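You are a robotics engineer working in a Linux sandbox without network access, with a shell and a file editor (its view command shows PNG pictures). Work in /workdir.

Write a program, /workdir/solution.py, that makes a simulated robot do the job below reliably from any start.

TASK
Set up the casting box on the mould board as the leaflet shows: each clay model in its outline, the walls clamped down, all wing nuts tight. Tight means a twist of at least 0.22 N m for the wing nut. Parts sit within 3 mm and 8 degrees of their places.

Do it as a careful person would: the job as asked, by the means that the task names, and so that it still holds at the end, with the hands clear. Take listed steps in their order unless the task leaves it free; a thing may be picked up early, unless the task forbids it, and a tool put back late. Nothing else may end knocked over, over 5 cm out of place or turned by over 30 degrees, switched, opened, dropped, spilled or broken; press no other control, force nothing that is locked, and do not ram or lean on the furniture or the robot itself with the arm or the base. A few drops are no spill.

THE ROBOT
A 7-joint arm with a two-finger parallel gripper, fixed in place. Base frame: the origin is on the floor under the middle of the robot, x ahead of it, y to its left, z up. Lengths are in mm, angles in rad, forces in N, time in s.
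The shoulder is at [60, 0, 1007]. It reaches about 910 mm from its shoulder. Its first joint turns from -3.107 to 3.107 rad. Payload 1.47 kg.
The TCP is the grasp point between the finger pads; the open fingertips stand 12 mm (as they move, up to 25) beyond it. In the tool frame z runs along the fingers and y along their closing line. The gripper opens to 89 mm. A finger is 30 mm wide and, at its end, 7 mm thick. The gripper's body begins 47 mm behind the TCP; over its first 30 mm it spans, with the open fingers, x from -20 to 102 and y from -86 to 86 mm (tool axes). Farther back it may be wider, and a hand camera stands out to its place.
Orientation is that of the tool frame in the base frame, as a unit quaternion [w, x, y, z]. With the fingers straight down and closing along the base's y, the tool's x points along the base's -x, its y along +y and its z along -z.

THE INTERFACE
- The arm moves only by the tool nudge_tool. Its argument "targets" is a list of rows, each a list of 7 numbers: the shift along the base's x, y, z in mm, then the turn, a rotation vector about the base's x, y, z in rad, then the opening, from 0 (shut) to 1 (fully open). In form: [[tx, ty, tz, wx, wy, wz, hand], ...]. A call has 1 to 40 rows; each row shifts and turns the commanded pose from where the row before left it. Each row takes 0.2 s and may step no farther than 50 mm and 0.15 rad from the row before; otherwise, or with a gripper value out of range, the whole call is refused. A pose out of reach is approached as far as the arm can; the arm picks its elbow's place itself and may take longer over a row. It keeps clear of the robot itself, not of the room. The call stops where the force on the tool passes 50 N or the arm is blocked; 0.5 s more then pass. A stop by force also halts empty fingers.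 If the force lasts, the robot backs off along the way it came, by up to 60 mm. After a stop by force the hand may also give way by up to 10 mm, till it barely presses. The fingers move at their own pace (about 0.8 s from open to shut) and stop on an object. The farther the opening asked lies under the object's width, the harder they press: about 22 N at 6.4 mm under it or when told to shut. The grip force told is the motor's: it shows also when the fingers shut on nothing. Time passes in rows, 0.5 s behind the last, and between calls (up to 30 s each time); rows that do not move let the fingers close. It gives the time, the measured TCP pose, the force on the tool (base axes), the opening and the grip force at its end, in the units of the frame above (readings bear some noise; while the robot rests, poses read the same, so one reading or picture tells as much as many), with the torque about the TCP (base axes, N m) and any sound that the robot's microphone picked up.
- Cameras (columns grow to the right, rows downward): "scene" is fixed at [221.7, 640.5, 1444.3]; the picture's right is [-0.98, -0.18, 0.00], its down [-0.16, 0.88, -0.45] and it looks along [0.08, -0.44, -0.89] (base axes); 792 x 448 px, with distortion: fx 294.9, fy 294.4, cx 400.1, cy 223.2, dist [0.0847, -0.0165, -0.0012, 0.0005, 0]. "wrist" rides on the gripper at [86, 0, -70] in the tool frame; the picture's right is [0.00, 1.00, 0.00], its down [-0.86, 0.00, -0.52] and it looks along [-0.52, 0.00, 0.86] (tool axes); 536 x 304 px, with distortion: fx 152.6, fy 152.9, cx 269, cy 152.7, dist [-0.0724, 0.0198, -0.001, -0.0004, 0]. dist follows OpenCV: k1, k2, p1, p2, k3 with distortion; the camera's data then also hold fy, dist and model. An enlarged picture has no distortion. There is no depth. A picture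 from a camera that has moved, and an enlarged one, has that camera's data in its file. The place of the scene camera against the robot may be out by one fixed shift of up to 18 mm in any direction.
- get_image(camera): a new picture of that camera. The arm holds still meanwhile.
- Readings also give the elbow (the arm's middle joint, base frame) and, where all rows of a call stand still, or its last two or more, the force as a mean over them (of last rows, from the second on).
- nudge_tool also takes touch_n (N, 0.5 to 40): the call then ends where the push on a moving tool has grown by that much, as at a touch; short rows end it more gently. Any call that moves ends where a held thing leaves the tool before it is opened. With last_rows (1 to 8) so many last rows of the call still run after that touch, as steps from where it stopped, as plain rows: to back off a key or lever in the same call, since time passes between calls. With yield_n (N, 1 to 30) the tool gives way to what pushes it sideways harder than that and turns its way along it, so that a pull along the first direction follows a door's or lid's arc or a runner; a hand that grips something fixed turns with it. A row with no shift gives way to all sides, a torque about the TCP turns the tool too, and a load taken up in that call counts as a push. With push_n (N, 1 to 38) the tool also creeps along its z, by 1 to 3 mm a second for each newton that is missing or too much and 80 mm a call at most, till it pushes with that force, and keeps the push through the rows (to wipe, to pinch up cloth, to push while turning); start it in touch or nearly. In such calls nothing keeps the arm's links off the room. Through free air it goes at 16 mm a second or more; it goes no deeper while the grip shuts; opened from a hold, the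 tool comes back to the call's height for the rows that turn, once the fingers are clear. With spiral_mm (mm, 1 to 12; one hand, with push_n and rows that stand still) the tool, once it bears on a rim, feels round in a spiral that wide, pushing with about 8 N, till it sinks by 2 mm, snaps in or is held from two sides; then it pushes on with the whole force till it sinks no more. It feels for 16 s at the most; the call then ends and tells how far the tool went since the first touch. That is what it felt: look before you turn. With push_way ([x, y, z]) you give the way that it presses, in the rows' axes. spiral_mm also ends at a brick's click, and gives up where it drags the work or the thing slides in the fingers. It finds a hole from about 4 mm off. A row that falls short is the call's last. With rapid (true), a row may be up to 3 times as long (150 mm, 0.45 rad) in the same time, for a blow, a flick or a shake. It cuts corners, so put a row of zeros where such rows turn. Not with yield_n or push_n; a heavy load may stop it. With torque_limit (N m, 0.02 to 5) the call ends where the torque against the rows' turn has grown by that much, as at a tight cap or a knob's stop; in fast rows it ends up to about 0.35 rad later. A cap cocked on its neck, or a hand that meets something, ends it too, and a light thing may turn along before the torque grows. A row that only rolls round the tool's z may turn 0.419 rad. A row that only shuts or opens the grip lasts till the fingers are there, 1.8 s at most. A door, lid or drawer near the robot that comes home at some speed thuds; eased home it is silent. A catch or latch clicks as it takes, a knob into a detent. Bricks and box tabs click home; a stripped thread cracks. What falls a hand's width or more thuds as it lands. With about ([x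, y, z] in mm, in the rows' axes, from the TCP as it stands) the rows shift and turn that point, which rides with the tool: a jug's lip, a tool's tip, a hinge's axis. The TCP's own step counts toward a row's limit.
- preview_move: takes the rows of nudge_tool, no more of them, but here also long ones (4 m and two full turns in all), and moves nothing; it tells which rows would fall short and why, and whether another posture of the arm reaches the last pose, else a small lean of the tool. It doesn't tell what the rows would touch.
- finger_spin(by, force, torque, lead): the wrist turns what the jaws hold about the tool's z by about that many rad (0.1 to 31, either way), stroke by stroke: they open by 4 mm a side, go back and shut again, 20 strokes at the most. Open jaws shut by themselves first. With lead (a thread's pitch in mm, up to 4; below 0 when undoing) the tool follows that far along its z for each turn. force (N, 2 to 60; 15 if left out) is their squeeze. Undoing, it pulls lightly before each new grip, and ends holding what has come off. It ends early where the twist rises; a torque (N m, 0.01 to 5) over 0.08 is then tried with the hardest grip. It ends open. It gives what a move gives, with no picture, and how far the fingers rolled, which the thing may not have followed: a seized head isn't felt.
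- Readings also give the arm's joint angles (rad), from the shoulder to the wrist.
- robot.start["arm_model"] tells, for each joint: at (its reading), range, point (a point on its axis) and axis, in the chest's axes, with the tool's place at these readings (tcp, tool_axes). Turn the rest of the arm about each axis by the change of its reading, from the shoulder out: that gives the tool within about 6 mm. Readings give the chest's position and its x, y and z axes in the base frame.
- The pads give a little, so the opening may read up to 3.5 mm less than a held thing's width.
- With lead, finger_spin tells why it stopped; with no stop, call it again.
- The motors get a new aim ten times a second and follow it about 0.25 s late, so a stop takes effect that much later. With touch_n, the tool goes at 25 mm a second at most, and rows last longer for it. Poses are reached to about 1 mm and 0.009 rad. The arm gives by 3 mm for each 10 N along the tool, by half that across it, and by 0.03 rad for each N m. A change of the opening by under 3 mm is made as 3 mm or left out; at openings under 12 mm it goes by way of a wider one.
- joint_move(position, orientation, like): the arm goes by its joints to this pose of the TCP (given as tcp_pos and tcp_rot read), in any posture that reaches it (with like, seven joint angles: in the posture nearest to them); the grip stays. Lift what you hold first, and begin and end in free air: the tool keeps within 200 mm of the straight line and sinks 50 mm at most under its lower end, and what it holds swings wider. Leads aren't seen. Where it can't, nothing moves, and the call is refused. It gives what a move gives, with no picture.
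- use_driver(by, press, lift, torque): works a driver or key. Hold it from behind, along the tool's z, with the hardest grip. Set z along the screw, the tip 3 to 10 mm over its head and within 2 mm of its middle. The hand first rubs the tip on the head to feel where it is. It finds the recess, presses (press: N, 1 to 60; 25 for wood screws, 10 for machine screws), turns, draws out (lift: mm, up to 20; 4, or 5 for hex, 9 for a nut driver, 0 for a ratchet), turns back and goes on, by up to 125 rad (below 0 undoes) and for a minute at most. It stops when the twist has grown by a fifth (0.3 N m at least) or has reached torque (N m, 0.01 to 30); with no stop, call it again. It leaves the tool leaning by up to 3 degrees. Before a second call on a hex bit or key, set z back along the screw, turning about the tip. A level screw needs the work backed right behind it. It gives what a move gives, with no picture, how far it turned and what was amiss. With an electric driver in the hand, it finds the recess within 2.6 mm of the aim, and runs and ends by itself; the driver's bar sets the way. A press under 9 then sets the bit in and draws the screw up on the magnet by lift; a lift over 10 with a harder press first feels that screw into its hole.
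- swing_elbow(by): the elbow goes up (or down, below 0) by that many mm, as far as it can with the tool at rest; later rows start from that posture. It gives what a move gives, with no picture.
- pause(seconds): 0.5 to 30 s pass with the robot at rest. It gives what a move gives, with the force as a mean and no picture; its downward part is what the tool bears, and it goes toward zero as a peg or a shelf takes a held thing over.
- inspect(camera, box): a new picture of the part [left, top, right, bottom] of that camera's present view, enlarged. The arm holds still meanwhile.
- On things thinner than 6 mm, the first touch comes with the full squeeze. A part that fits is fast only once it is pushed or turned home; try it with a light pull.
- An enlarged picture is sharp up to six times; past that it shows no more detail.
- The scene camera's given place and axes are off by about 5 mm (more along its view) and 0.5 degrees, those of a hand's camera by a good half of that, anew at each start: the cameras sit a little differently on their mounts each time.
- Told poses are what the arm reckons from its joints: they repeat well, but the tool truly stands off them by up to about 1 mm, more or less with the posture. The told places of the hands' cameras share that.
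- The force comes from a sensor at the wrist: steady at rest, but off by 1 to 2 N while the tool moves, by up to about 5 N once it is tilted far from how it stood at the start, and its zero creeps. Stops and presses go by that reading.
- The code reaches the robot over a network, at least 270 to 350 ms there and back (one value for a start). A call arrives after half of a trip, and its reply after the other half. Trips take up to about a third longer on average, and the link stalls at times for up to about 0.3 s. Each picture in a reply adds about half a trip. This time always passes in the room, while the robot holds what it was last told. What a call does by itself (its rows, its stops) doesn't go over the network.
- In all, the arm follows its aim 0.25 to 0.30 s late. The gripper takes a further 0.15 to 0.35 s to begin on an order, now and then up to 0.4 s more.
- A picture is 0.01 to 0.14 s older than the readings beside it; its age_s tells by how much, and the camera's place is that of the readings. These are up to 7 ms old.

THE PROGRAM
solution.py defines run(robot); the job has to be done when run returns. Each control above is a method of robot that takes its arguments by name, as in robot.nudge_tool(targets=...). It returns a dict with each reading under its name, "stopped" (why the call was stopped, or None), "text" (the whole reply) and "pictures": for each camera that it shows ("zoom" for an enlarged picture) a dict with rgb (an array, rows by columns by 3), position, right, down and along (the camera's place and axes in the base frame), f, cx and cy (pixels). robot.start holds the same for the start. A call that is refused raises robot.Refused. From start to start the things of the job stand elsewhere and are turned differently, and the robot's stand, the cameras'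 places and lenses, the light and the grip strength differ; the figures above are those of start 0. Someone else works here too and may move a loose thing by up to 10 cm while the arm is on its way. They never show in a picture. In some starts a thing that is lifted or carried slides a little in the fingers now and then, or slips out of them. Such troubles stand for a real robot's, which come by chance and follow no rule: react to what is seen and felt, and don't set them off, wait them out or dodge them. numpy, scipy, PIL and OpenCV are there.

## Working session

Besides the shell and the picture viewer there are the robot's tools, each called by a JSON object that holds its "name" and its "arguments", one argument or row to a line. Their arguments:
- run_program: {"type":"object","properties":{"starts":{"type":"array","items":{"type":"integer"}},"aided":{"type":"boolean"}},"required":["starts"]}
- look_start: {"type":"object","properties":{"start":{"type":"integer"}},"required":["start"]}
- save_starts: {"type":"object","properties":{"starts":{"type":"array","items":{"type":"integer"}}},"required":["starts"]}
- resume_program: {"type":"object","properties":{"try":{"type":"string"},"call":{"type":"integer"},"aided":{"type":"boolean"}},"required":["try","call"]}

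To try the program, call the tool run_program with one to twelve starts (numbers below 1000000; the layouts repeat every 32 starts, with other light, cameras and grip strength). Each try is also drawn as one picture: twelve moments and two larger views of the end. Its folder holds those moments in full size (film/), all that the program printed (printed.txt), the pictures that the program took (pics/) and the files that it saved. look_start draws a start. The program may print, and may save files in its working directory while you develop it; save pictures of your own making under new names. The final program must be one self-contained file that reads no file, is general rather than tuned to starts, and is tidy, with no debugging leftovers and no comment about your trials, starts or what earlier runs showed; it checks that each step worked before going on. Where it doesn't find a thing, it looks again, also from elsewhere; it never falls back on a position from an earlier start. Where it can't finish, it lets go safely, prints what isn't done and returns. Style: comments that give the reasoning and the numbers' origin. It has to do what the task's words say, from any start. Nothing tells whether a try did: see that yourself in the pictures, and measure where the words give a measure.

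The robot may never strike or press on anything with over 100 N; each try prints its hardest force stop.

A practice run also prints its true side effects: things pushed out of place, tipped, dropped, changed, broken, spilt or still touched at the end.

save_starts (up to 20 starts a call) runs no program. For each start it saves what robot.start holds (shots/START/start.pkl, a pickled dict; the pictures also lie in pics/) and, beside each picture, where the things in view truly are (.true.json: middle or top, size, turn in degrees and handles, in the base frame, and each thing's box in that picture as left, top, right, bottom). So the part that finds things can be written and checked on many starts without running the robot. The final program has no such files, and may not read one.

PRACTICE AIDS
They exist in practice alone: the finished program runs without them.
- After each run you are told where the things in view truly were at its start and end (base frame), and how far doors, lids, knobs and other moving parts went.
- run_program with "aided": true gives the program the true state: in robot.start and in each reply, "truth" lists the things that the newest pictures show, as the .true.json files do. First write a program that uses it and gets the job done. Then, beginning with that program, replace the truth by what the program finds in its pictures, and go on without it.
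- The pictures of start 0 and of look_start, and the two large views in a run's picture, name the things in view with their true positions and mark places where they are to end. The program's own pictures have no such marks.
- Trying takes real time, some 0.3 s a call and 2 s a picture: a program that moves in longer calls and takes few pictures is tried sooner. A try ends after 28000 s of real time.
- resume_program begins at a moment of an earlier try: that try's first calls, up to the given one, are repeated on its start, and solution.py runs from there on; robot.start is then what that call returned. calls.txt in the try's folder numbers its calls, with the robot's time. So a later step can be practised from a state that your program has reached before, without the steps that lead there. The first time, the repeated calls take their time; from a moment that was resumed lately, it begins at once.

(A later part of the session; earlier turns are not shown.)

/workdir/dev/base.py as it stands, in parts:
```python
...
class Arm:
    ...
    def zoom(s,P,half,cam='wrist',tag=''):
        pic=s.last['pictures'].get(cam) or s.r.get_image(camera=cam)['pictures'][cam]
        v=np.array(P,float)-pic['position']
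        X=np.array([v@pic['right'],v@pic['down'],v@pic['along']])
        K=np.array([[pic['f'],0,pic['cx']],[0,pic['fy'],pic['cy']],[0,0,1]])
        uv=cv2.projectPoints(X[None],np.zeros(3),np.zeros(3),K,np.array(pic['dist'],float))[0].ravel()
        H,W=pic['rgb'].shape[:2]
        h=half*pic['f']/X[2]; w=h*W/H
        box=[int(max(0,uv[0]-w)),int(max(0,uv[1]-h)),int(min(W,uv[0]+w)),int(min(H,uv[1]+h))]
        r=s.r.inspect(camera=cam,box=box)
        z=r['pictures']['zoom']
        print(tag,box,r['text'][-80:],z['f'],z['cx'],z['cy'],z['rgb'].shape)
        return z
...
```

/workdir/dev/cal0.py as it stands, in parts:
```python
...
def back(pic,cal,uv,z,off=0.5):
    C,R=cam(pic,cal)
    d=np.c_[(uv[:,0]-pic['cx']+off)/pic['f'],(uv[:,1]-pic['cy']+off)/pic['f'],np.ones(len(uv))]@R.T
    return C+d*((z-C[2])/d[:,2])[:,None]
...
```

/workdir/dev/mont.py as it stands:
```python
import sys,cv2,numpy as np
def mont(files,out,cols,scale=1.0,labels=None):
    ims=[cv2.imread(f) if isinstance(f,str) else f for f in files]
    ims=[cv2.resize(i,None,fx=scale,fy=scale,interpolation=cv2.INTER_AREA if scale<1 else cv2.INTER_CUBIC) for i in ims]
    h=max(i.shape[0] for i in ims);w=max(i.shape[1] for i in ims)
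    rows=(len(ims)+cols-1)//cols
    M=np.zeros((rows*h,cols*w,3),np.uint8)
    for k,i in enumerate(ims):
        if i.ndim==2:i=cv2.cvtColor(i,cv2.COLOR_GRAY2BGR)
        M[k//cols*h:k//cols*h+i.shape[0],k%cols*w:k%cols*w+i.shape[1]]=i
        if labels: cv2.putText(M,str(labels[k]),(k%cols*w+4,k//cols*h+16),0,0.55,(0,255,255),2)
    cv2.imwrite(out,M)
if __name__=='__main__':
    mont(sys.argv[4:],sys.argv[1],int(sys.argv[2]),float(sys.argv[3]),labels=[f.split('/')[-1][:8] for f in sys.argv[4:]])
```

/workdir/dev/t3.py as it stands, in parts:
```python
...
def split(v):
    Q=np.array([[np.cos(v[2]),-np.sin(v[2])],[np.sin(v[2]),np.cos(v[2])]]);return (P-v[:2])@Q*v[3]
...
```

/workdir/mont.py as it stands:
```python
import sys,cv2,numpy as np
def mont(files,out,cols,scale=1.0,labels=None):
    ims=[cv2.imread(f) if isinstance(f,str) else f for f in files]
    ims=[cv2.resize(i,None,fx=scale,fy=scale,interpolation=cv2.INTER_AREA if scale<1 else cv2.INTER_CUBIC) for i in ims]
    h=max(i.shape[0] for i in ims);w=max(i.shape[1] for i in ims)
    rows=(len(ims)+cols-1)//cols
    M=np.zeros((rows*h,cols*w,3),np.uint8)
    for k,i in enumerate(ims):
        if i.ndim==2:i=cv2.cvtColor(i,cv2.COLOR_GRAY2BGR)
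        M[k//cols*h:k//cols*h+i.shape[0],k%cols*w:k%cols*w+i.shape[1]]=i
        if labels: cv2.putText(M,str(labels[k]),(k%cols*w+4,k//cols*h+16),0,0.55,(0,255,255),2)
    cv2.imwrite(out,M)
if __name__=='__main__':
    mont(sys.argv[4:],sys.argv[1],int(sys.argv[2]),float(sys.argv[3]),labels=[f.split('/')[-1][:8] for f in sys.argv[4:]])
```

```bash
cd /workdir; cat > dev/p1.py <<'E'
import cv2
import numpy as np
from scipy import ndimage
from scipy.spatial.transform import Rotation

# ---------------------------------------------------------------------------
# Poses are 4 x 4 matrices; lengths are in mm, angles in rad.
# ---------------------------------------------------------------------------
UP = np.array([0.0, 0.0, 1.0])


def pose(p=(0, 0, 0), turn=(0, 0, 0)):
    """The pose at p, turned by the rotation vector turn."""
    T = np.eye(4)
    T[:3, :3] = Rotation.from_rotvec(turn).as_matrix()
    T[:3, 3] = p
    return T


def flat(x, y, z, yaw=0.0):
    return pose((x, y, z), (0, 0, yaw))


def inv(T):
    return np.linalg.inv(T)


def apply(T, points):
    return np.asarray(points, float) @ T[:3, :3].T + T[:3, 3]


def rotvec(T):
    return Rotation.from_matrix(T[:3, :3]).as_rotvec()


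def yaw_of(T):
    return np.arctan2(T[1, 0], T[0, 0])


def lean_of(T):
    """The angle between a pose's z axis and the vertical."""
    return np.arccos(np.clip(T[2, 2], -1, 1))


def wrap(angle, period=2 * np.pi):
    return (angle + period / 2) % period - period / 2


def unit(v):
    v = np.asarray(v, float)
    return v / np.maximum(np.linalg.norm(v, axis=-1, keepdims=True), 1e-9)


def shifted(T, shift):
    """T moved by a shift in the outer frame."""
    return pose(shift) @ T


def stepped(T, step, axes):
    """T shifted by step[:3] and turned about its origin by step[3:], both given in axes."""
    out = T.copy()
    out[:3, :3] = Rotation.from_rotvec(axes @ step[3:]).as_matrix() @ T[:3, :3]
    out[:3, 3] += axes @ step[:3]
    return out


def difference(T, start, axes):
    """The step that leads from start to T (the inverse of stepped)."""
    return np.r_[axes.T @ (T[:3, 3] - start[:3, 3]), axes.T @ rotvec(T @ inv(start))]


# ---------------------------------------------------------------------------
# Shapes: unions of convex prisms, with the edges that a camera can see.
# ---------------------------------------------------------------------------
def oval(x, y, a, b=None, sides=40):
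    t = np.linspace(0, 2 * np.pi, sides, endpoint=False)
    return np.c_[x + a * np.cos(t), y + (b or a) * np.sin(t)]


def rect(x0, x1, y0, y1):
    return np.array([[x0, y0], [x1, y0], [x1, y1], [x0, y1]], float)


def mirrored(*polygons):
    """The polygons and their mirror images across x = 0."""
    return [np.array(p, float) * (s, 1) for p in polygons for s in (1, -1)]


# Stands a prism that is drawn in x and y up, so that its drawing lies in x and z.
STANDING = pose(turn=(np.pi / 2, 0, 0))


class Shape:
    def __init__(self, prisms, holes=(), step=1.5, bevel=0.0):
        """prisms: (convex polygon, from z, to z[, frame]); holes: rims as (x, y, z, radius, facing).

        The edges are sampled every step mm. bevel is how far rounding sets an edge back.
        """
        self.hulls, self.corners, samples = [], [], []
        for polygon, z0, z1, *frame in prisms:
            samples.append(self._add_prism(np.array(polygon, float), z0, z1, *frame or [np.eye(4)], step))
        samples = np.vstack(samples)
        point, _, face_a, face_b = np.split(samples[:, :12], 4, axis=1)
        # An edge that lies inside the union or flush in a neighbour's face doesn't show.
        buried = self.holds(point + 0.2 * face_a - 0.1 * face_b) | self.holds(point + 0.2 * face_b - 0.1 * face_a)
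        samples[:, :3] -= bevel * unit(face_a + face_b) * samples[:, 12:]
        samples = [samples[~buried]]
        for x, y, z, radius, facing in holes:
            t = np.linspace(0, 2 * np.pi, 28, endpoint=False)
            out = np.c_[np.cos(t), np.sin(t), 0 * t]
            face = np.tile(facing * UP, (len(t), 1))
            samples.append(np.c_[(x, y, z) + radius * out, np.cross(UP, out), face, face, 1 + 0 * t])
        samples = np.vstack(samples)
        self.point, self.tangent, self.face_a, self.face_b = np.split(samples[:, :12], 4, axis=1)
        self.sharp = samples[:, 12] > 0
        self.bevel = bevel
        self.vertices = np.vstack(self.corners)
        self.middle = (self.vertices.min(0) + self.vertices.max(0)) / 2

    def _add_prism(self, a, z0, z1, frame, step):
        if cv2.contourArea(a.astype(np.float32), True) < 0:
            a = a[::-1]
        low, high = (np.c_[a, np.full(len(a), z)] for z in (z0, z1))
        side = unit(np.cross(np.roll(low, -1, 0) - low, UP))
        edges = []
        for i in range(len(a)):
            j = (i + 1) % len(a)
            # Sides that meet at under 25 degrees stand for one curved face.
            edges += [(low[i], low[j], side[i], -UP, 1), (high[i], high[j], side[i], UP, 1),
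                      (low[j], high[j], side[i], side[j], side[i] @ side[j] < 0.9)]
        samples = []
        for p, q, face_a, face_b, sharp in edges:
            n = max(1, round(np.linalg.norm(q - p) / step))
            points = apply(frame, p + (np.arange(n)[:, None] + 0.5) / n * (q - p))
            ways = np.array([unit(q - p), face_a, face_b]) @ frame[:3, :3].T
            samples.append(np.c_[points, np.tile(np.r_[ways.ravel(), sharp], (n, 1))])
        normals = np.vstack([side, UP, -UP]) @ frame[:3, :3].T
        self.hulls.append((normals, (normals * apply(frame, np.vstack([low, high[0], low[0]]))).sum(1)))
        self.corners.append(apply(frame, np.vstack([low, high])))
        return np.vstack(samples)

    def depth(self, points):
        """How far points lie inside the shape; below 0 outside (there at most the true distance)."""
        return np.max([(d - points @ n.T).min(1) for n, d in self.hulls], axis=0)

    def holds(self, points):
        return self.depth(points) > 0

    def hides(self, points, eye, margin):
        """Which points the shape, grown by margin, hides from the eye (all in its own frame)."""
        ray, hidden = eye - points, np.zeros(len(points), bool)
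        for normals, offsets in self.hulls:
            rate = ray @ normals.T + 1e-9
            cut = (offsets + margin - points @ normals.T) / rate
            enter = np.where(rate < 0, cut, 0).max(1).clip(0)
            hidden |= np.where(rate > 0, cut, 1).min(1).clip(None, 1) > enter
        return hidden

    def edges_seen(self, T, picture, screens=()):
        """Indices of the edge samples that show in a picture with the shape at T.

        screens: other things, as (shape, pose), that may stand in the way.
        """
        eye = apply(inv(T), picture.eye)
        ray = eye - self.point
        front_a, front_b = (ray * self.face_a).sum(1) > 0, (ray * self.face_b).sum(1) > 0
        seen = np.where(self.sharp, front_a | front_b, front_a != front_b)
        seen = np.flatnonzero(seen & picture.shows(apply(T, self.point), 4))
        seen = seen[~self.hides(self.point[seen], eye, -0.15 - self.bevel)]
        for shape, place in screens:
            to_screen = inv(place)
            seen = seen[~shape.hides(apply(to_screen @ T, self.point[seen]), apply(to_screen, picture.eye), 0.7)]
        return seen

    def silhouette(self, T, picture, mask=None):
        mask = np.zeros(picture.rgb.shape[:2], np.uint8) if mask is None else mask
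        for corners in self.corners:
            points = apply(T, corners)
            if (picture.local(points)[:, 2] > 5).all():
                hull = cv2.convexHull(picture.project(points).clip(-4000, 4000).astype(np.float32))
                cv2.fillConvexPoly(mask, np.round(hull * 16).astype(np.int32), 1, shift=4)
        return mask


# ---------------------------------------------------------------------------
# Pictures, and fitting shapes to the edges in them.
# ---------------------------------------------------------------------------
def told_camera(data):
    T = np.eye(4)
    u, _, v = np.linalg.svd(np.array([data["right"], data["down"], data["along"]]).T)
    T[:3, :3], T[:3, 3] = u @ v, data["position"]
    return T


class Picture:
    def __init__(self, data, correction):
        """correction: the camera's true pose in the frame of its told pose."""
        self.rgb = data["rgb"]
        self.f = np.array([data["f"], data.get("fy", data["f"])])
        self.centre = np.array([data["cx"], data["cy"]]) - 0.5    # told from the first pixel's corner
        self.dist = data.get("dist")
        self.told = told_camera(data)
        self.correct(correction)
        # The square root evens out the contrast of edges in light and in shade.
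        self.tone = cv2.GaussianBlur(np.sqrt(self.rgb.astype(np.float32) + 8), (0, 0), 0.9)
        self._tensors = {}

    def correct(self, correction):
        self.camera = self.told @ correction
        self.eye = self.camera[:3, 3]

    def local(self, points):
        return (points - self.eye) @ self.camera[:3, :3]

    def project(self, points):
        X = self.local(np.asarray(points, float))
        xy = X[..., :2] / np.maximum(X[..., 2:], 1e-3)
        if self.dist is not None:
            k1, k2, p1, p2, k3 = self.dist
            x, y = xy[..., 0].clip(-4, 4), xy[..., 1].clip(-4, 4)
            r2 = x * x + y * y
            k = 1 + r2 * (k1 + r2 * (k2 + r2 * k3))
            k = np.where(r2 < 5, k, 9)    # the lens polynomial means nothing far outside the view
            xy = np.stack([x * k + 2 * p1 * x * y + p2 * (r2 + 2 * x * x),
                           y * k + 2 * p2 * x * y + p1 * (r2 + 2 * y * y)], -1)
        return xy * self.f + self.centre

    def ground(self, pixels, z):
        """Where the rays through pixels of an enlarged picture meet the height z."""
        xy = (np.asarray(pixels, float) - self.centre) / self.f
        ray = np.concatenate([xy, np.ones_like(xy[..., :1])], -1) @ self.camera[:3, :3].T
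        return self.eye + ray * (z - self.eye[2]) / np.minimum(ray[..., 2:], -1e-3)

    def shows(self, points, border=0):
        uv = self.project(points)
        size = np.array(self.rgb.shape[1::-1])
        return (self.local(points)[..., 2] > 5) & (uv >= border).all(-1) & (uv <= size - 1 - border).all(-1)

    def pixels_per_mm(self, points):
        return self.f[0] / self.local(points)[..., 2]

    def sample(self, image, pixels):
        uv = pixels.astype(np.float32)
        return cv2.remap(image, uv[..., 0], uv[..., 1], cv2.INTER_LINEAR, borderMode=cv2.BORDER_REPLICATE)

    def across(self, points, tangents):
        """The pixels of edge points and the edges' normals in the picture."""
        uv = self.project(points)
        return uv, unit(self.project(points + 0.2 * tangents) - uv)[:, ::-1] * (1, -1)

    def edge_score(self, pixels, normals, blur):
        """From 0 to 1: how well the picture, blurred by so many pixels, shows an edge with this normal."""
        blur = max(1, round(blur))
        if blur not in self._tensors:
            tone = cv2.GaussianBlur(self.tone, (0, 0), blur)
            gx, gy = (cv2.Sobel(tone, -1, i, 1 - i, scale=blur / 8) for i in (1, 0))
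            self._tensors[blur] = np.dstack([(gx * gx).sum(2), (gx * gy).sum(2), (gy * gy).sum(2)])
        xx, xy, yy = np.moveaxis(self.sample(self._tensors[blur], pixels), -1, 0)
        nx, ny = normals.T
        over = xx * nx * nx + 2 * xy * nx * ny + yy * ny * ny
        strength = (np.sqrt(over.clip(0)) - 1.5 * np.sqrt((xx + yy - over).clip(0))).clip(0)
        return strength / (strength + 0.3)

    def find_edges(self, points, tangents, reach, lines=False):
        """Looks reach mm to both sides of predicted edge points (or of thin dark lines).

        Returns the pixels found, the normals, and a weight from 0 to 1 for each.
        """
        uv, normals = self.across(points, tangents)
        span = np.maximum(reach * self.pixels_per_mm(points), 2.0)
        steps = np.arange(-np.ceil(span.max()) - 2, np.ceil(span.max()) + 2.1, 0.5)
        profile = self.sample(self.tone, uv[:, None] + steps[:, None] * normals[:, None])
        if lines:
            strength = ndimage.gaussian_filter1d(profile.mean(2), 2.0, axis=1, order=2).clip(0) * 16
        else:
            strength = np.linalg.norm(np.gradient(profile, axis=1), axis=2) * 2
        left, mid, right = strength[:, :-2], strength[:, 1:-1], strength[:, 2:]
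        near = np.exp(-(steps[1:-1] / span[:, None]) ** 2) * (np.abs(steps[1:-1]) <= span[:, None])
        merit = (mid >= left) & (mid > right) & (mid > 0.08)
        merit = merit * mid / (mid + 0.4) * near
        best = (np.arange(len(uv)), merit.argmax(1))
        left, mid, right = left[best], mid[best], right[best]
        offset = steps[1:-1][best[1]] + 0.25 * (right - left) / np.maximum(2 * mid - left - right, 1e-6)
        weight = np.where(merit[best] > 0, mid / (mid + 0.2), 0)
        return uv + np.where(weight > 0, offset, 0)[:, None] * normals, normals, weight


class Fit:
    """A fitted pose. support: the share of the edges in view that were found where it puts them."""

    def __init__(self, T, support, count):
        self.T, self.support, self.count = T, support, count


def refine(shape, T, pictures, spread, axes=np.eye(3), expected=None, screens=(),
           reaches=(2.5, 1.8, 1.2, 0.8, 0.6, 0.5)):
    """Gauss-Newton fit of a shape's edges, starting at T and searching ever less far.

    spread: how far the pose may be from expected (three shifts and three turns, in axes).
    """
    expected = T if expected is None else expected
    nudges = np.diag([0.1] * 3 + [0.002] * 3)
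    support = count = 0
    for reach in reaches:
        matches = []
        for picture in pictures:
            seen = shape.edges_seen(T, picture, screens)
            if len(seen):
                points = apply(T, shape.point[seen])
                found = picture.find_edges(points, shape.tangent[seen] @ T[:3, :3].T, reach)
                matches.append((picture, shape.point[seen], picture.pixels_per_mm(points), *found))
        if not matches:
            return Fit(T, 0, 0)

        def misses(T):
            return np.concatenate([((p.project(apply(T, points)) - uv) * normals).sum(1) / scale
                                   for p, points, scale, uv, normals, _ in matches])

        trust = np.concatenate([m[-1] for m in matches])
        for _ in range(2):
            miss = misses(T)
            J = np.array([(misses(stepped(T, n, axes)) - miss) / n.sum() for n in nudges]).T
            # Neighbouring samples share their errors, so each counts as good to 0.5 mm only.
            weight = trust / (1 + (miss / (0.4 * reach)) ** 2) / 0.5 ** 2
            prior = 1 / np.square(spread)
            step = -np.linalg.solve(J.T * weight @ J + np.diag(prior),
                                    J.T @ (weight * miss) + prior * difference(T, expected, axes))
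            T = stepped(T, step, axes)
        support, count = np.mean((trust > 0.3) & (np.abs(misses(T)) < 0.45)), len(trust)
    return Fit(T, support, count)


def sweep(shape, poses, shifts, pictures, blur, screens=(), keep=3):
    """Tries each pose with each shift on pictures blurred by blur mm; gives the best poses, shifted."""
    results = []
    for T in poses:
        total, count = np.zeros(len(shifts)), 0
        for picture in pictures:
            seen = shape.edges_seen(T, picture, screens)
            seen = seen[::max(1, len(seen) // 120)]
            if len(seen):
                points = apply(T, shape.point[seen])
                _, normals = picture.across(points, shape.tangent[seen] @ T[:3, :3].T)
                scale = picture.pixels_per_mm(points).mean()
                total += picture.edge_score(picture.project(points + shifts[:, None]), normals, blur * scale).sum(1)
                count += len(seen)
        results.append((total.max() / (count + 10), shifted(T, shifts[total.argmax()])))
    return [T for _, T in sorted(results, key=lambda r: -r[0])[:keep]]


def grid(a, b, half_a, half_b, step):
    """Shifts along the directions a and b."""
    i, j = np.meshgrid(*(step * np.arange(-int(h / step), int(h / step) + 1) for h in (half_a, half_b)))
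    return i.reshape(-1, 1) * np.asarray(a, float) + j.reshape(-1, 1) * np.asarray(b, float)

E
cat > dev/util.py <<'E'
import pickle,sys,json,glob
from p1 import *
from mont import mont
np.set_printoptions(precision=2,suppress=True,linewidth=200)
CAL0=pose([2.118,-0.015,3.671],np.radians([0.114,0.239,-0.345]))
def draw(pic,items,screens=(),k=2,crop=None):
    im=cv2.resize(pic.rgb[...,::-1],None,fx=k,fy=k,interpolation=cv2.INTER_CUBIC)
    for sh,T in items:
        s=sh.edges_seen(T,pic,screens)
        for u in (pic.project(apply(T,sh.point[s]))+.5)*k-.5: cv2.circle(im,(int(round(u[0])),int(round(u[1]))),1,(0,255,0),-1)
    if crop: im=im[:,crop[0]*k:crop[1]*k]
    return im
def ortho(pic,T,x0,x1,y0,y1,res,gridmm=0):
    x,y=np.meshgrid(np.arange(x0,x1,res),np.arange(y1,y0,-res))
    im=pic.sample(pic.rgb,pic.project(apply(T,np.stack([x,y,0*x],-1))))[...,::-1].copy()
    if gridmm:
        for g in np.arange(np.ceil(x0/gridmm)*gridmm,x1,gridmm):
            u=int(round((g-x0)/res));cv2.line(im,(u,0),(u,6),(0,255,255));cv2.putText(im,'%d'%g,(u-8,18),0,.33,(0,255,255))
            for h in np.arange(np.ceil(y0/gridmm)*gridmm,y1,gridmm): cv2.circle(im,(u,int(round((y1-h)/res))),1,(0,0,255),-1)
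        for h in np.arange(np.ceil(y0/gridmm)*gridmm,y1,gridmm): cv2.putText(im,'%d'%h,(0,int(round((y1-h)/res))+3),0,.33,(0,255,255))
    return im
def shapefit(build,k0,sets,reaches=(2,1.5,1,.8,.6,.5,.5),dk=0.05,ksig=3.):
    """sets: list of [T, pics, spread, expected]; joint fit of shape parameters and poses"""
    k=np.array(k0,float)
    for reach in reaches:
        sh=build(k); alts=[]
        for i in range(len(k)):
            kk=k.copy();kk[i]+=dk;alts.append(build(kk))
        from scipy.spatial import cKDTree
        dP=[]
        for al in alts:
            j=cKDTree(np.c_[al.point,3*al.face_a,3*al.face_b]).query(np.c_[sh.point,3*sh.face_a,3*sh.face_b])[1]
            d=al.point[j]-sh.point; d-= (d*al.tangent[j]).sum(1)[:,None]*al.tangent[j]
            d[np.linalg.norm(d,axis=1)>4*dk]=0; dP.append(d)
        n=len(k)+6*len(sets);H=np.zeros((n,n));g=np.zeros(n);allm=[]
        H[:len(k),:len(k)]+=np.eye(len(k))/ksig**2; g[:len(k)]+=(k-k0)/ksig**2
        for si,(T,pics,spread,exp) in enumerate(sets):
            o=len(k)+6*si
            for p in pics:
                s=sh.edges_seen(T,p)
                if not len(s):continue
                P=apply(T,sh.point[s]);uv,nr,w=p.find_edges(P,sh.tangent[s]@T[:3,:3].T,reach);sc=p.pixels_per_mm(P)
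                f=lambda T,pt:((p.project(apply(T,pt))-uv)*nr).sum(1)/sc
                m=f(T,sh.point[s]);J=np.zeros((len(s),n))
                for i in range(len(k)):J[:,i]=(f(T,sh.point[s]+dP[i][s])-m)/dk
                for i,e in enumerate(np.diag([.1]*3+[.002]*3)):J[:,o+i]=(f(stepped(T,e,np.eye(3)),sh.point[s])-m)/e.sum()
                ww=w/(1+(m/(.4*reach))**2)/.25;H+=J.T*ww@J;g+=J.T@(ww*m);allm.append(np.where(w>.3,m,9))
            pr=1/np.square(spread);H[o:o+6,o:o+6]+=np.diag(pr);g[o:o+6]+=pr*difference(T,exp,np.eye(3))
        st=-np.linalg.solve(H,g);k+=st[:len(k)]
        for si,S in enumerate(sets):S[0]=stepped(S[0],st[len(k)+6*si:len(k)+6*si+6],np.eye(3))
    m=np.abs(np.concatenate(allm))
    print('k',k,'support',np.mean(m<.45).round(2),'med',np.median(m).round(3))
    for S in sets:print('   ',S[0][:3,3],np.degrees(yaw_of(S[0])).round(1),np.degrees(lean_of(S[0])).round(1))
    return k
E
cat > dev/t5.py <<'E'
from util import *
S=pickle.load(open('runs/007_start0/shots.pkl','rb'))
P=lambda tag:[Picture(s['pic'],CAL0) for s in S if s['tag']==tag]
t=np.linspace(-1,1,21)
def leaf(k):
    R=(k[0]**2+k[1]**2)/(2*k[0]); y=k[1]*t; x=np.sqrt(R*R-y*y)-(R-k[0]) if 0 else k[0]*(1-np.abs(t)**2).clip(0)**k[2]
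    return [np.r_[np.c_[x,y][:-1],np.c_[-x,-y][:-1]]]
M={'owl':(lambda k:[oval(0,-6,k[0]),oval(0,k[1],k[2],k[3])]+mirrored([k[4:6],[k[6],11],[k[7],18]]),[17,9,16,11,16,24,15,5.5],(584,12,142)),
'bear':(lambda k:[oval(0,-3,k[0],k[1])]+mirrored(oval(k[2],k[3],k[4],sides=24)),[19,17,14,13,7],(745,-110,-47)),
'pig':(lambda k:[oval(0,-2,k[0],k[1])]+mirrored([k[2:4],[k[4],4],[k[5],13]]),[19,17,20,20,17,5],(723,-30,-159)),
'paw':(lambda k:[oval(0,-6,k[0],k[1])]+mirrored(oval(*k[2:6],sides=24),oval(*k[6:10],sides=24)),[17,14,14.5,6,6.5,7.5,6,14.5,6,7],(540,106,149)),
'heart':(lambda k:mirrored(oval(k[0],7,k[1]))+[[[0,k[2]],[k[3],k[4]],[0,7],[-k[3],k[4]]]],[9.5,11,-21,17.9,0],(720,152,90)),
'leaf':(leaf,[12.5,23,.9],(812,155,11))}
ims=[]
for n,(f,k,(x,y,a)) in M.items():
    b=lambda k:Shape([(p,0,k[-1]) for p in f(k)],step=1.5)
    k=k+[12];pics=P(n);print(n)
    T=sweep(b(k),[flat(x,y,740,np.radians(a+d)) for d in (-3,0,3)],grid([1,0,0],[0,1,0],5,5,.7),pics,.6)[0]
    sets=[[T,pics,[9,9,2,.002,.002,1],T]]
    k=shapefit(b,k,sets)
    ims+=[draw(p,[(b(k),sets[0][0])],crop=(125,410))[40:-30] for p in pics[:2]]
mont(ims,'pics/a.png',4,0.75)
E
time python3 dev/t5.py
```

```text
owl
k [16.97  9.02 16.   11.05 15.48 23.49 15.52  5.04 11.84] support 0.99 med 0.091
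    [583.95  13.22 739.57] 141.9 0.0
bear
k [18.99 17.04 13.96 12.92  7.07 11.84] support 0.99 med 0.091
    [ 745.01 -109.58  738.9 ] -46.7 0.0
pig
k [19.06 17.01 19.69 19.48 17.44  4.11 12.02] support 0.97 med 0.096
    [722.34 -29.14 738.86] -158.9 0.0
paw
k [17.03 14.58 14.83  5.48  6.68  8.12  6.09 14.72  6.21  6.75 11.86] support 0.9 med 0.103
    [540.63 107.24 739.56] 149.3 0.0
heart
k [  9.48  11.01 -20.82  18.04  -0.12  11.93] support 0.96 med 0.103
    [718.49 152.41 739.12] 90.7 0.0
leaf
k [12.89 22.75  0.75 11.73] support 0.83 med 0.121
    [811.81 156.19 739.62] 10.5 0.0
real	0m7.735s
user	0m7.383s
sys	0m0.324s
```

View /workdir/pics/a.png

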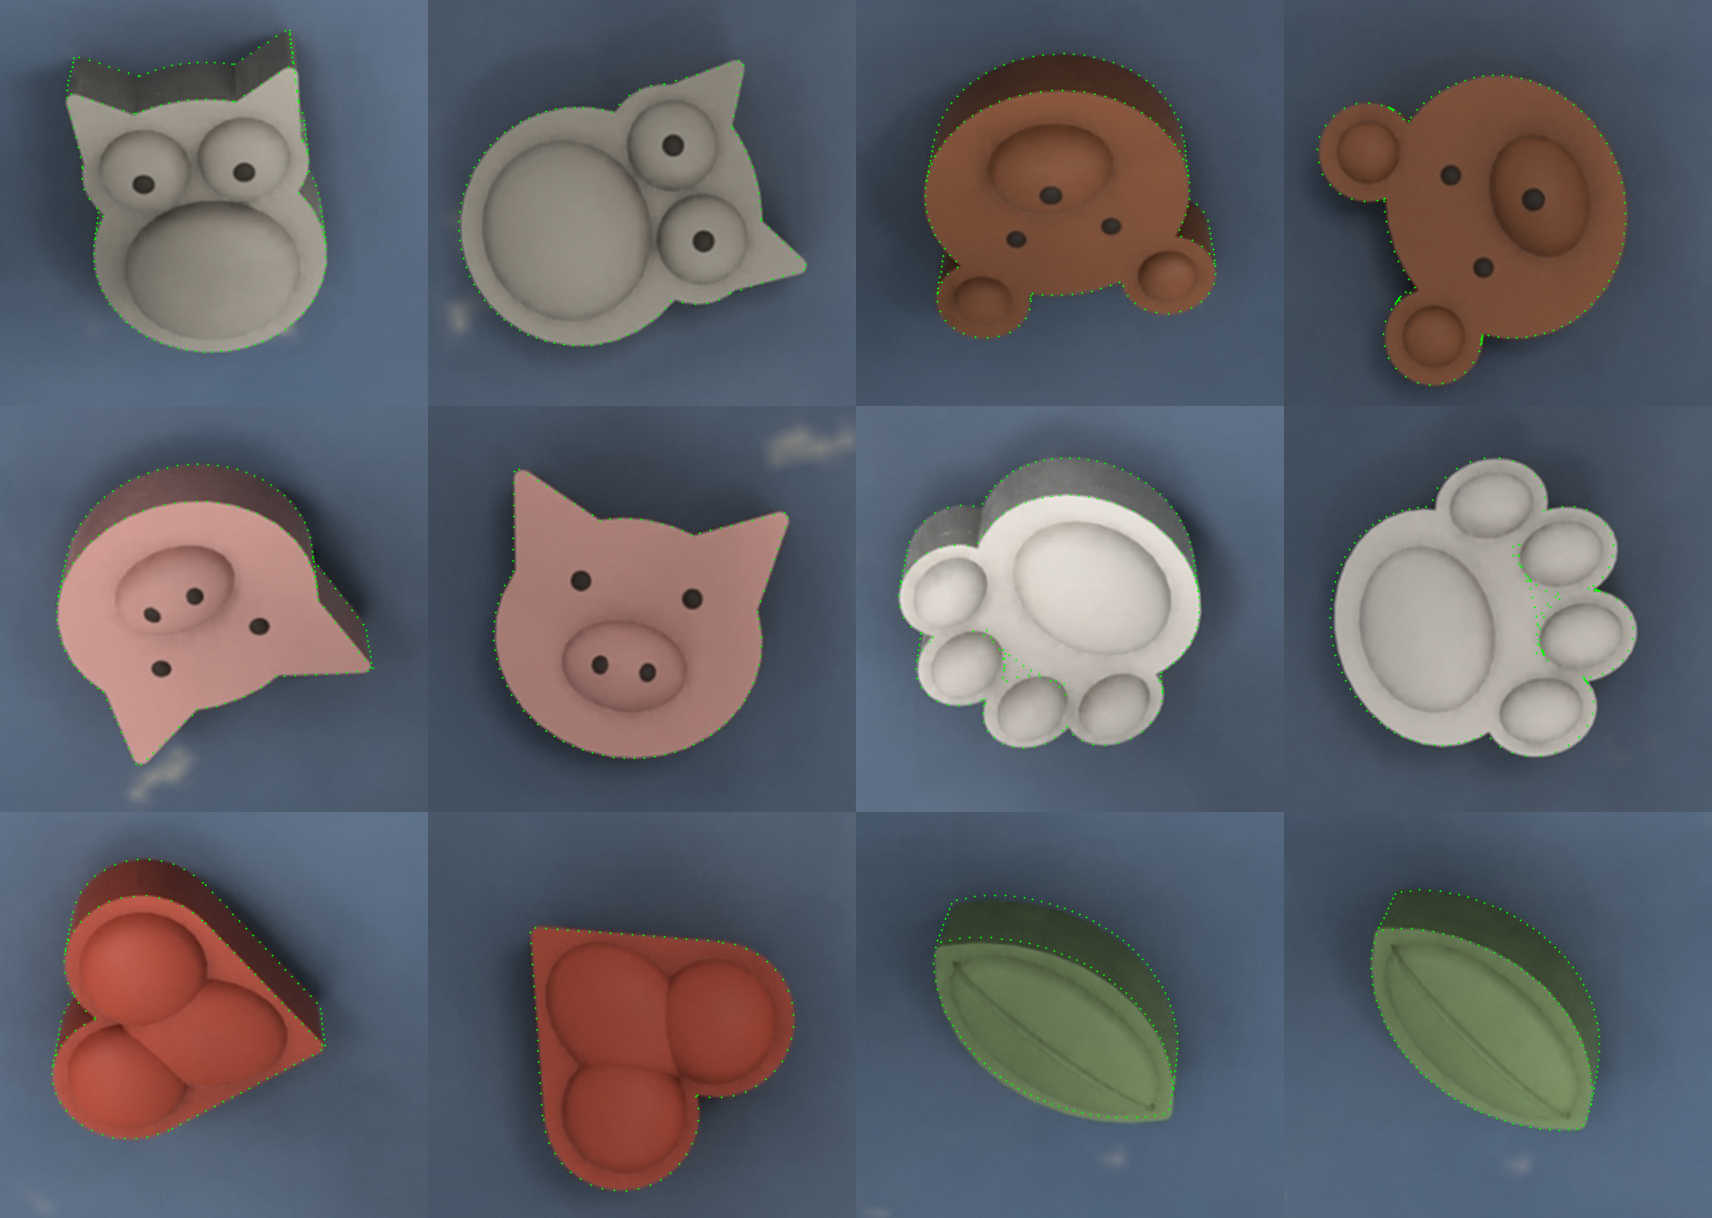

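```bash
cd /workdir; cat > dev/t6.py <<'E'
from util import *
S=pickle.load(open('runs/007_start0/shots.pkl','rb'))
P=lambda i:Picture(S[i]['pic'],CAL0)
print([(i,s['tag']) for i,s in enumerate(S) if i>20])
B=flat(452.04,311.85,757.5,-0.7817)
ims=[]
ims.append(ortho(P(26),flat(619,214,750,np.radians(-69)),-32,32,-24,24,.125,5))
ims.append(ortho(P(31),flat(744,287,750,np.radians(135)),-32,32,-24,24,.125,5))
ims.append(ortho(P(34),B@pose((100,0,0),(0,0,np.pi/2))@STANDING,-165,-65,-15,100,.3,10))
W=flat(234,549,746,np.radians(-22))
ims.append(ortho(P(39),W@pose((0,-4.5,0))@STANDING,60,140,-5,55,.16,5))
W=flat(183,421,746,np.radians(-22))
ims.append(ortho(P(43),W@pose((0,-4.5,0))@STANDING,35,115,-5,55,.16,5))
ims.append(ortho(P(48),flat(328,671,751.5,np.radians(-42)),90,145,-20,20,.11,5))
mont(ims,'pics/a.png',3,1)
ims=[]
for i in (51,52,53,55):
    s=S[i];T=np.eye(4);T[:3,:3]=s['R'];T[:3,3]=s['p'];print(s['gap'])
    ims.append(ortho(P(i),T@pose((15,0,0),(0,np.pi/2,0)),-35,25,-50,50,.2,5))
    ims.append(ortho(P(i),T@pose((0,s['gap']/2,0))@STANDING,-30,30,-30,40,.2,5)) if i==51 else 0
mont(ims,'pics/b.png',5,1)
E
python3 dev/t6.py
```

```text
[(21, 'nut0'), (22, 'nut0'), (23, 'nut0'), (24, 'nut0'), (25, 'nut1'), (26, 'nut1'), (27, 'nut1'), (28, 'nut1'), (29, 'nut2'), (30, 'nut2'), (31, 'nut2'), (32, 'nut2'), (33, 'stud'), (34, 'stud'), (35, 'stud'), (36, 'stud'), (37, 'studtop'), (38, 'studtop'), (39, 'long'), (40, 'long'), (41, 'long'), (42, 'short'), (43, 'short'), (44, 'rack'), (45, 'rack'), (46, 'rack'), (47, 'bar'), (48, 'bar'), (49, 'barall'), (50, 'fingers'), (51, 'fingers'), (52, 'fingers'), (53, 'fingers'), (54, 'fingers'), (55, 'fingers')]
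52.8
40.1
22.0
0.0
```

View /workdir/pics/a.png

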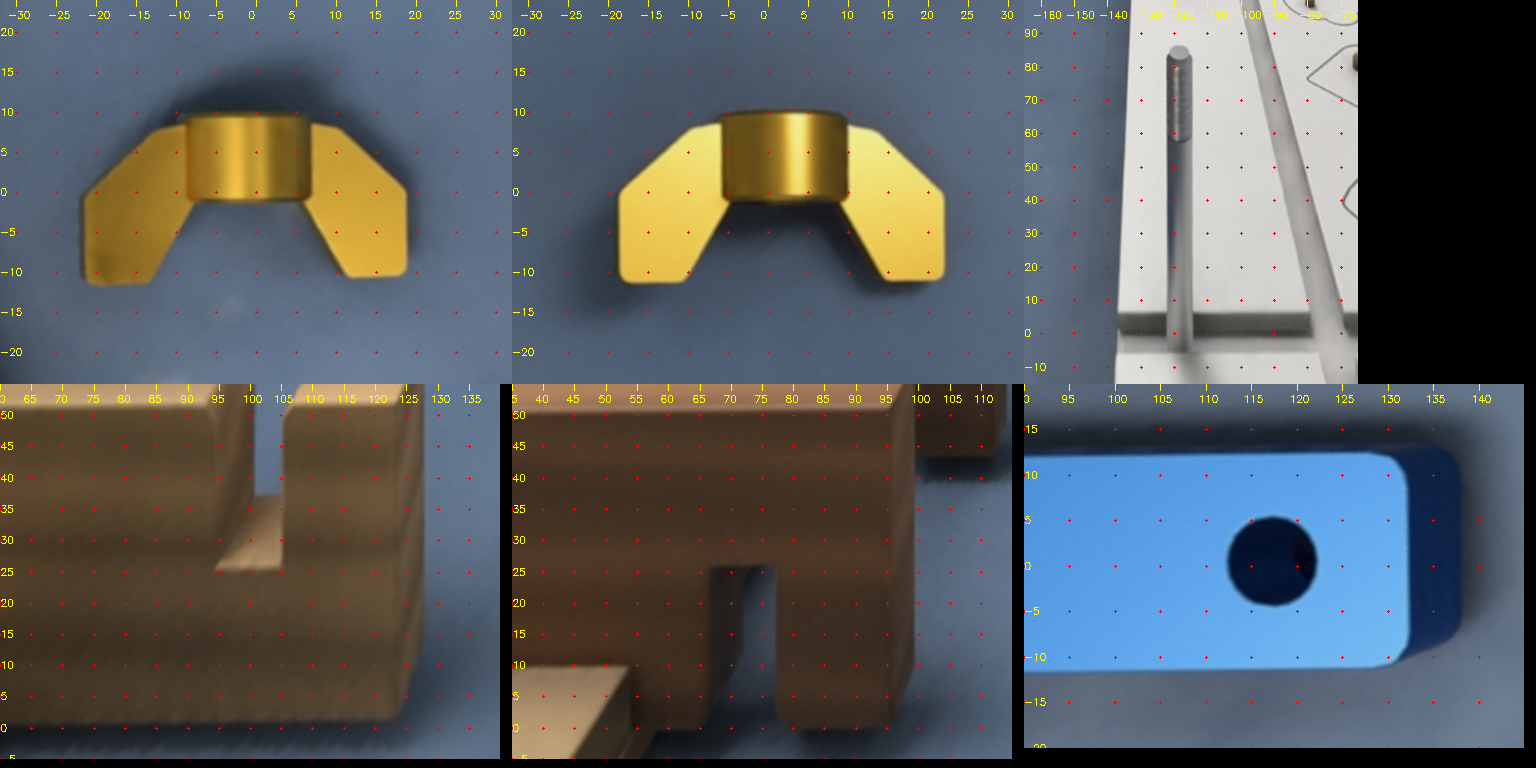

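View /workdir/pics/b.png

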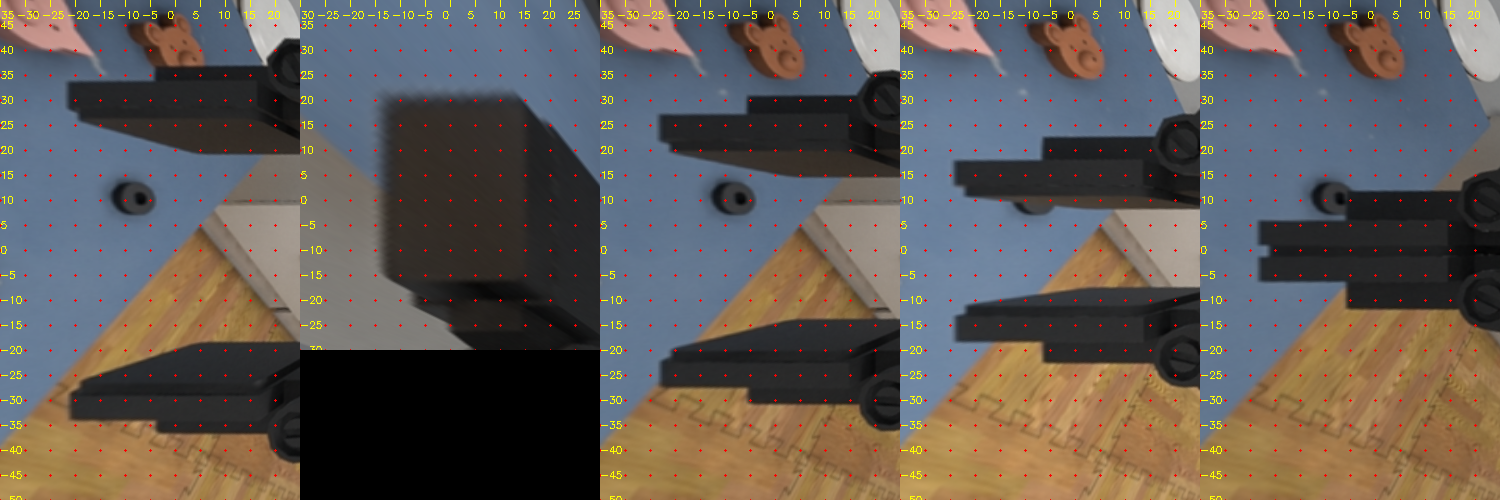

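```bash
cd /workdir; cat > dev/t7.py <<'E'
from util import *
S=pickle.load(open('runs/007_start0/shots.pkl','rb'))
P=lambda *I:[Picture(S[i]['pic'],CAL0) for i in I]
ims=[]
def nut(k):
    w=[[7,k[2]],[k[3],k[4]],[k[5],k[6]],[k[5],k[7]],[k[8],k[7]],[7,k[9]]]
    return Shape([(oval(0,0,k[0],sides=28),0,k[1])]+[(p,-k[10],k[10],STANDING) for p in mirrored(w)],holes=[(0,0,0,k[11],-1),(0,0,k[1],k[11],1)],step=1)
k=[8,11,1.3,11.5,2.2,20.2,10,21,12.5,11,1.8,3.6];sets=[]
for I,(x,y,a) in (((21,22,23,24),(730,63,-13)),((25,26,27,28),(619,214,-69)),((29,31),(744,287,135))):
    pics=P(*I)
    Ts=[flat(x,y,747.5,np.radians(a))@pose(turn=(0,r,0))@STANDING@pose((0,0,-10)) for r in np.radians(range(-24,25,4))]
    T=sweep(nut(k),Ts,grid([1,0,0],[0,1,0],5,5,.7),pics,.6)[0]
    sets.append([T,pics,[9,9,3,.3,.3,.3],T])
k=shapefit(nut,k,sets)
for T,pics,_,_ in sets:
    print(T[:3,:3].round(3).tolist(), apply(T,nut(k).vertices)[:,2].min())
    ims+=[draw(p,[(nut(k),T)],crop=(150,390))[80:-80] for p in pics[:2]]
def wall(L,s,k,up):
    a,b,c,d,th=s-k[0],s+k[0],k[1],k[2],k[3]
    z=(lambda v:v) if up else (lambda v:52-v)
    ps=[[[-a,0],[a,0],[a,52-c],[a-c,52],[c-a,52],[-a,52-c]],rect(-L,L,0,d)]+mirrored([[b,0],[L,0],[L,52],[b+c,52],[b,52-c]])
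    return Shape([(np.c_[np.array(p)[:,0],z(np.array(p)[:,1])],-th,th,STANDING) for p in ps],step=1.5,bevel=0)
for name,I,L,s,up,(x,y) in (('long',(39,40,41,44,45),124,100,1,(234,549)),('short',(42,43,44,45),96,72,0,(183,421))):
    b=lambda k:wall(k[4],k[5],k,up);k=[5.3,1.8,26,4.5,L,s]
    T=flat(x,y,745.5,np.radians(-22));sets=[[T,P(*I),[9,9,3,.01,.005,.1],T]]
    k=shapefit(b,k,sets);ims+=[draw(p,[(b(k),sets[0][0])],k=1) for p in P(*I[:2])]
def bar(k):
    L,w,r=k[:3];t=np.linspace(0,np.pi/2,6);q=np.c_[L-r+r*np.cos(t),w-r+r*np.sin(t)]
    return Shape([(np.r_[q,q[::-1]*(-1,1),-q,q[::-1]*(1,-1)],0,k[3])],holes=[(s*k[4],0,k[3],k[5],1) for s in(1,-1)])
k=[133,12,4,12,118,5];T=flat(328,671,739.5,np.radians(-42));sets=[[T,P(47,48,49),[9,9,3,.002,.002,.1],T]]
k=shapefit(bar,k,sets);ims+=[draw(P(47)[0],[(bar(k),sets[0][0])],k=1)]
wa=lambda k:Shape([(oval(0,0,k[0]),0,k[1])],holes=[(0,0,k[1],k[2],1)])
T=flat(663,25.7,739.5);sets=[[T,P(18,19,20),[9,9,3,.002,.002,.001],T]];shapefit(wa,[11,8,4.5],sets)
def board(k):
    X,Y,gx,gy,w,d,H,sy,sh,sr=k
    xs=[(-X,-gx-w),(-gx+w,gx-w),(gx+w,X)];ys=[(-Y,-gy-w),(-gy+w,gy-w),(gy+w,Y)]
    return Shape([(rect(-X,X,-Y,Y),-H,-d)]+[(rect(*x,*y),-H,0) for x in xs for y in ys]+[(oval(a*gx,b*sy,sr,sides=20),-d,sh-1) for a in(1,-1) for b in(1,-1)],holes=[(a*gx,b*sy,sh,sr-.9,1) for a in(1,-1) for b in(1,-1)],step=2.5)
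S6=pickle.load(open('runs/006_start0/shots.pkl','rb'))
pics=[Picture(s['pic'],CAL0) for s in S6 if s['tag']=='board']+P(33,34,35,36,37,38)
T=flat(452.04,311.85,757.5,-0.7817);sets=[[T,pics,[9,9,.01,.0002,.0002,.1],T]]
k=shapefit(board,[142,137,100,72,5.2,5,18,118,84.5,4],sets)
ims+=[draw(p,[(board(k),sets[0][0])],k=1) for p in (pics[2],pics[12],pics[-2])]
mont(ims,'pics/a.png',4,0.85)
E
time python3 dev/t7.py
```

```text
k [ 8.   10.77  0.99 12.08  2.   20.91  9.93 20.85 13.02 10.97  1.86  4.3 ] support 0.89 med 0.144
    [732.16  74.52 747.41] -12.7 89.9
    [627.67 218.91 747.86] -68.4 90.5
    [735.83 281.25 747.15] 135.4 89.8
[[0.943, 0.25, -0.22], [-0.213, -0.054, -0.975], [-0.256, 0.967, 0.002]] 739.411076066319
[[0.356, 0.084, -0.931], [-0.9, -0.238, -0.366], [-0.252, 0.968, -0.009]] 739.7600824452901
[[-0.688, -0.186, 0.701], [0.679, 0.178, 0.713], [-0.257, 0.966, 0.004]] 739.1543788771468
k [  5.37   1.37  25.22   4.36 123.58 100.13] support 0.76 med 0.219
    [233.33 549.12 745.15] -21.5 0.1
k [ 5.59  2.73 25.06  4.4  95.4  71.95] support 0.78 med 0.183
    [182.75 421.39 744.96] -21.6 0.7
k [132.87  12.05   4.49  10.67 117.71   4.71] support 0.94 med 0.095
    [327.15 670.73 741.22] -41.3 0.1
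k [11.    7.11  4.61] support 0.98 med 0.122
    [662.32  26.24 739.2 ] 0.0 0.0
k [141.66 136.68  99.68  71.79   5.21   6.47  17.32 117.92  84.18   3.85] support 0.76 med 0.226
    [451.9  311.68 757.46] -44.8 0.0
real	0m9.044s
user	0m8.937s
sys	0m0.258s
```

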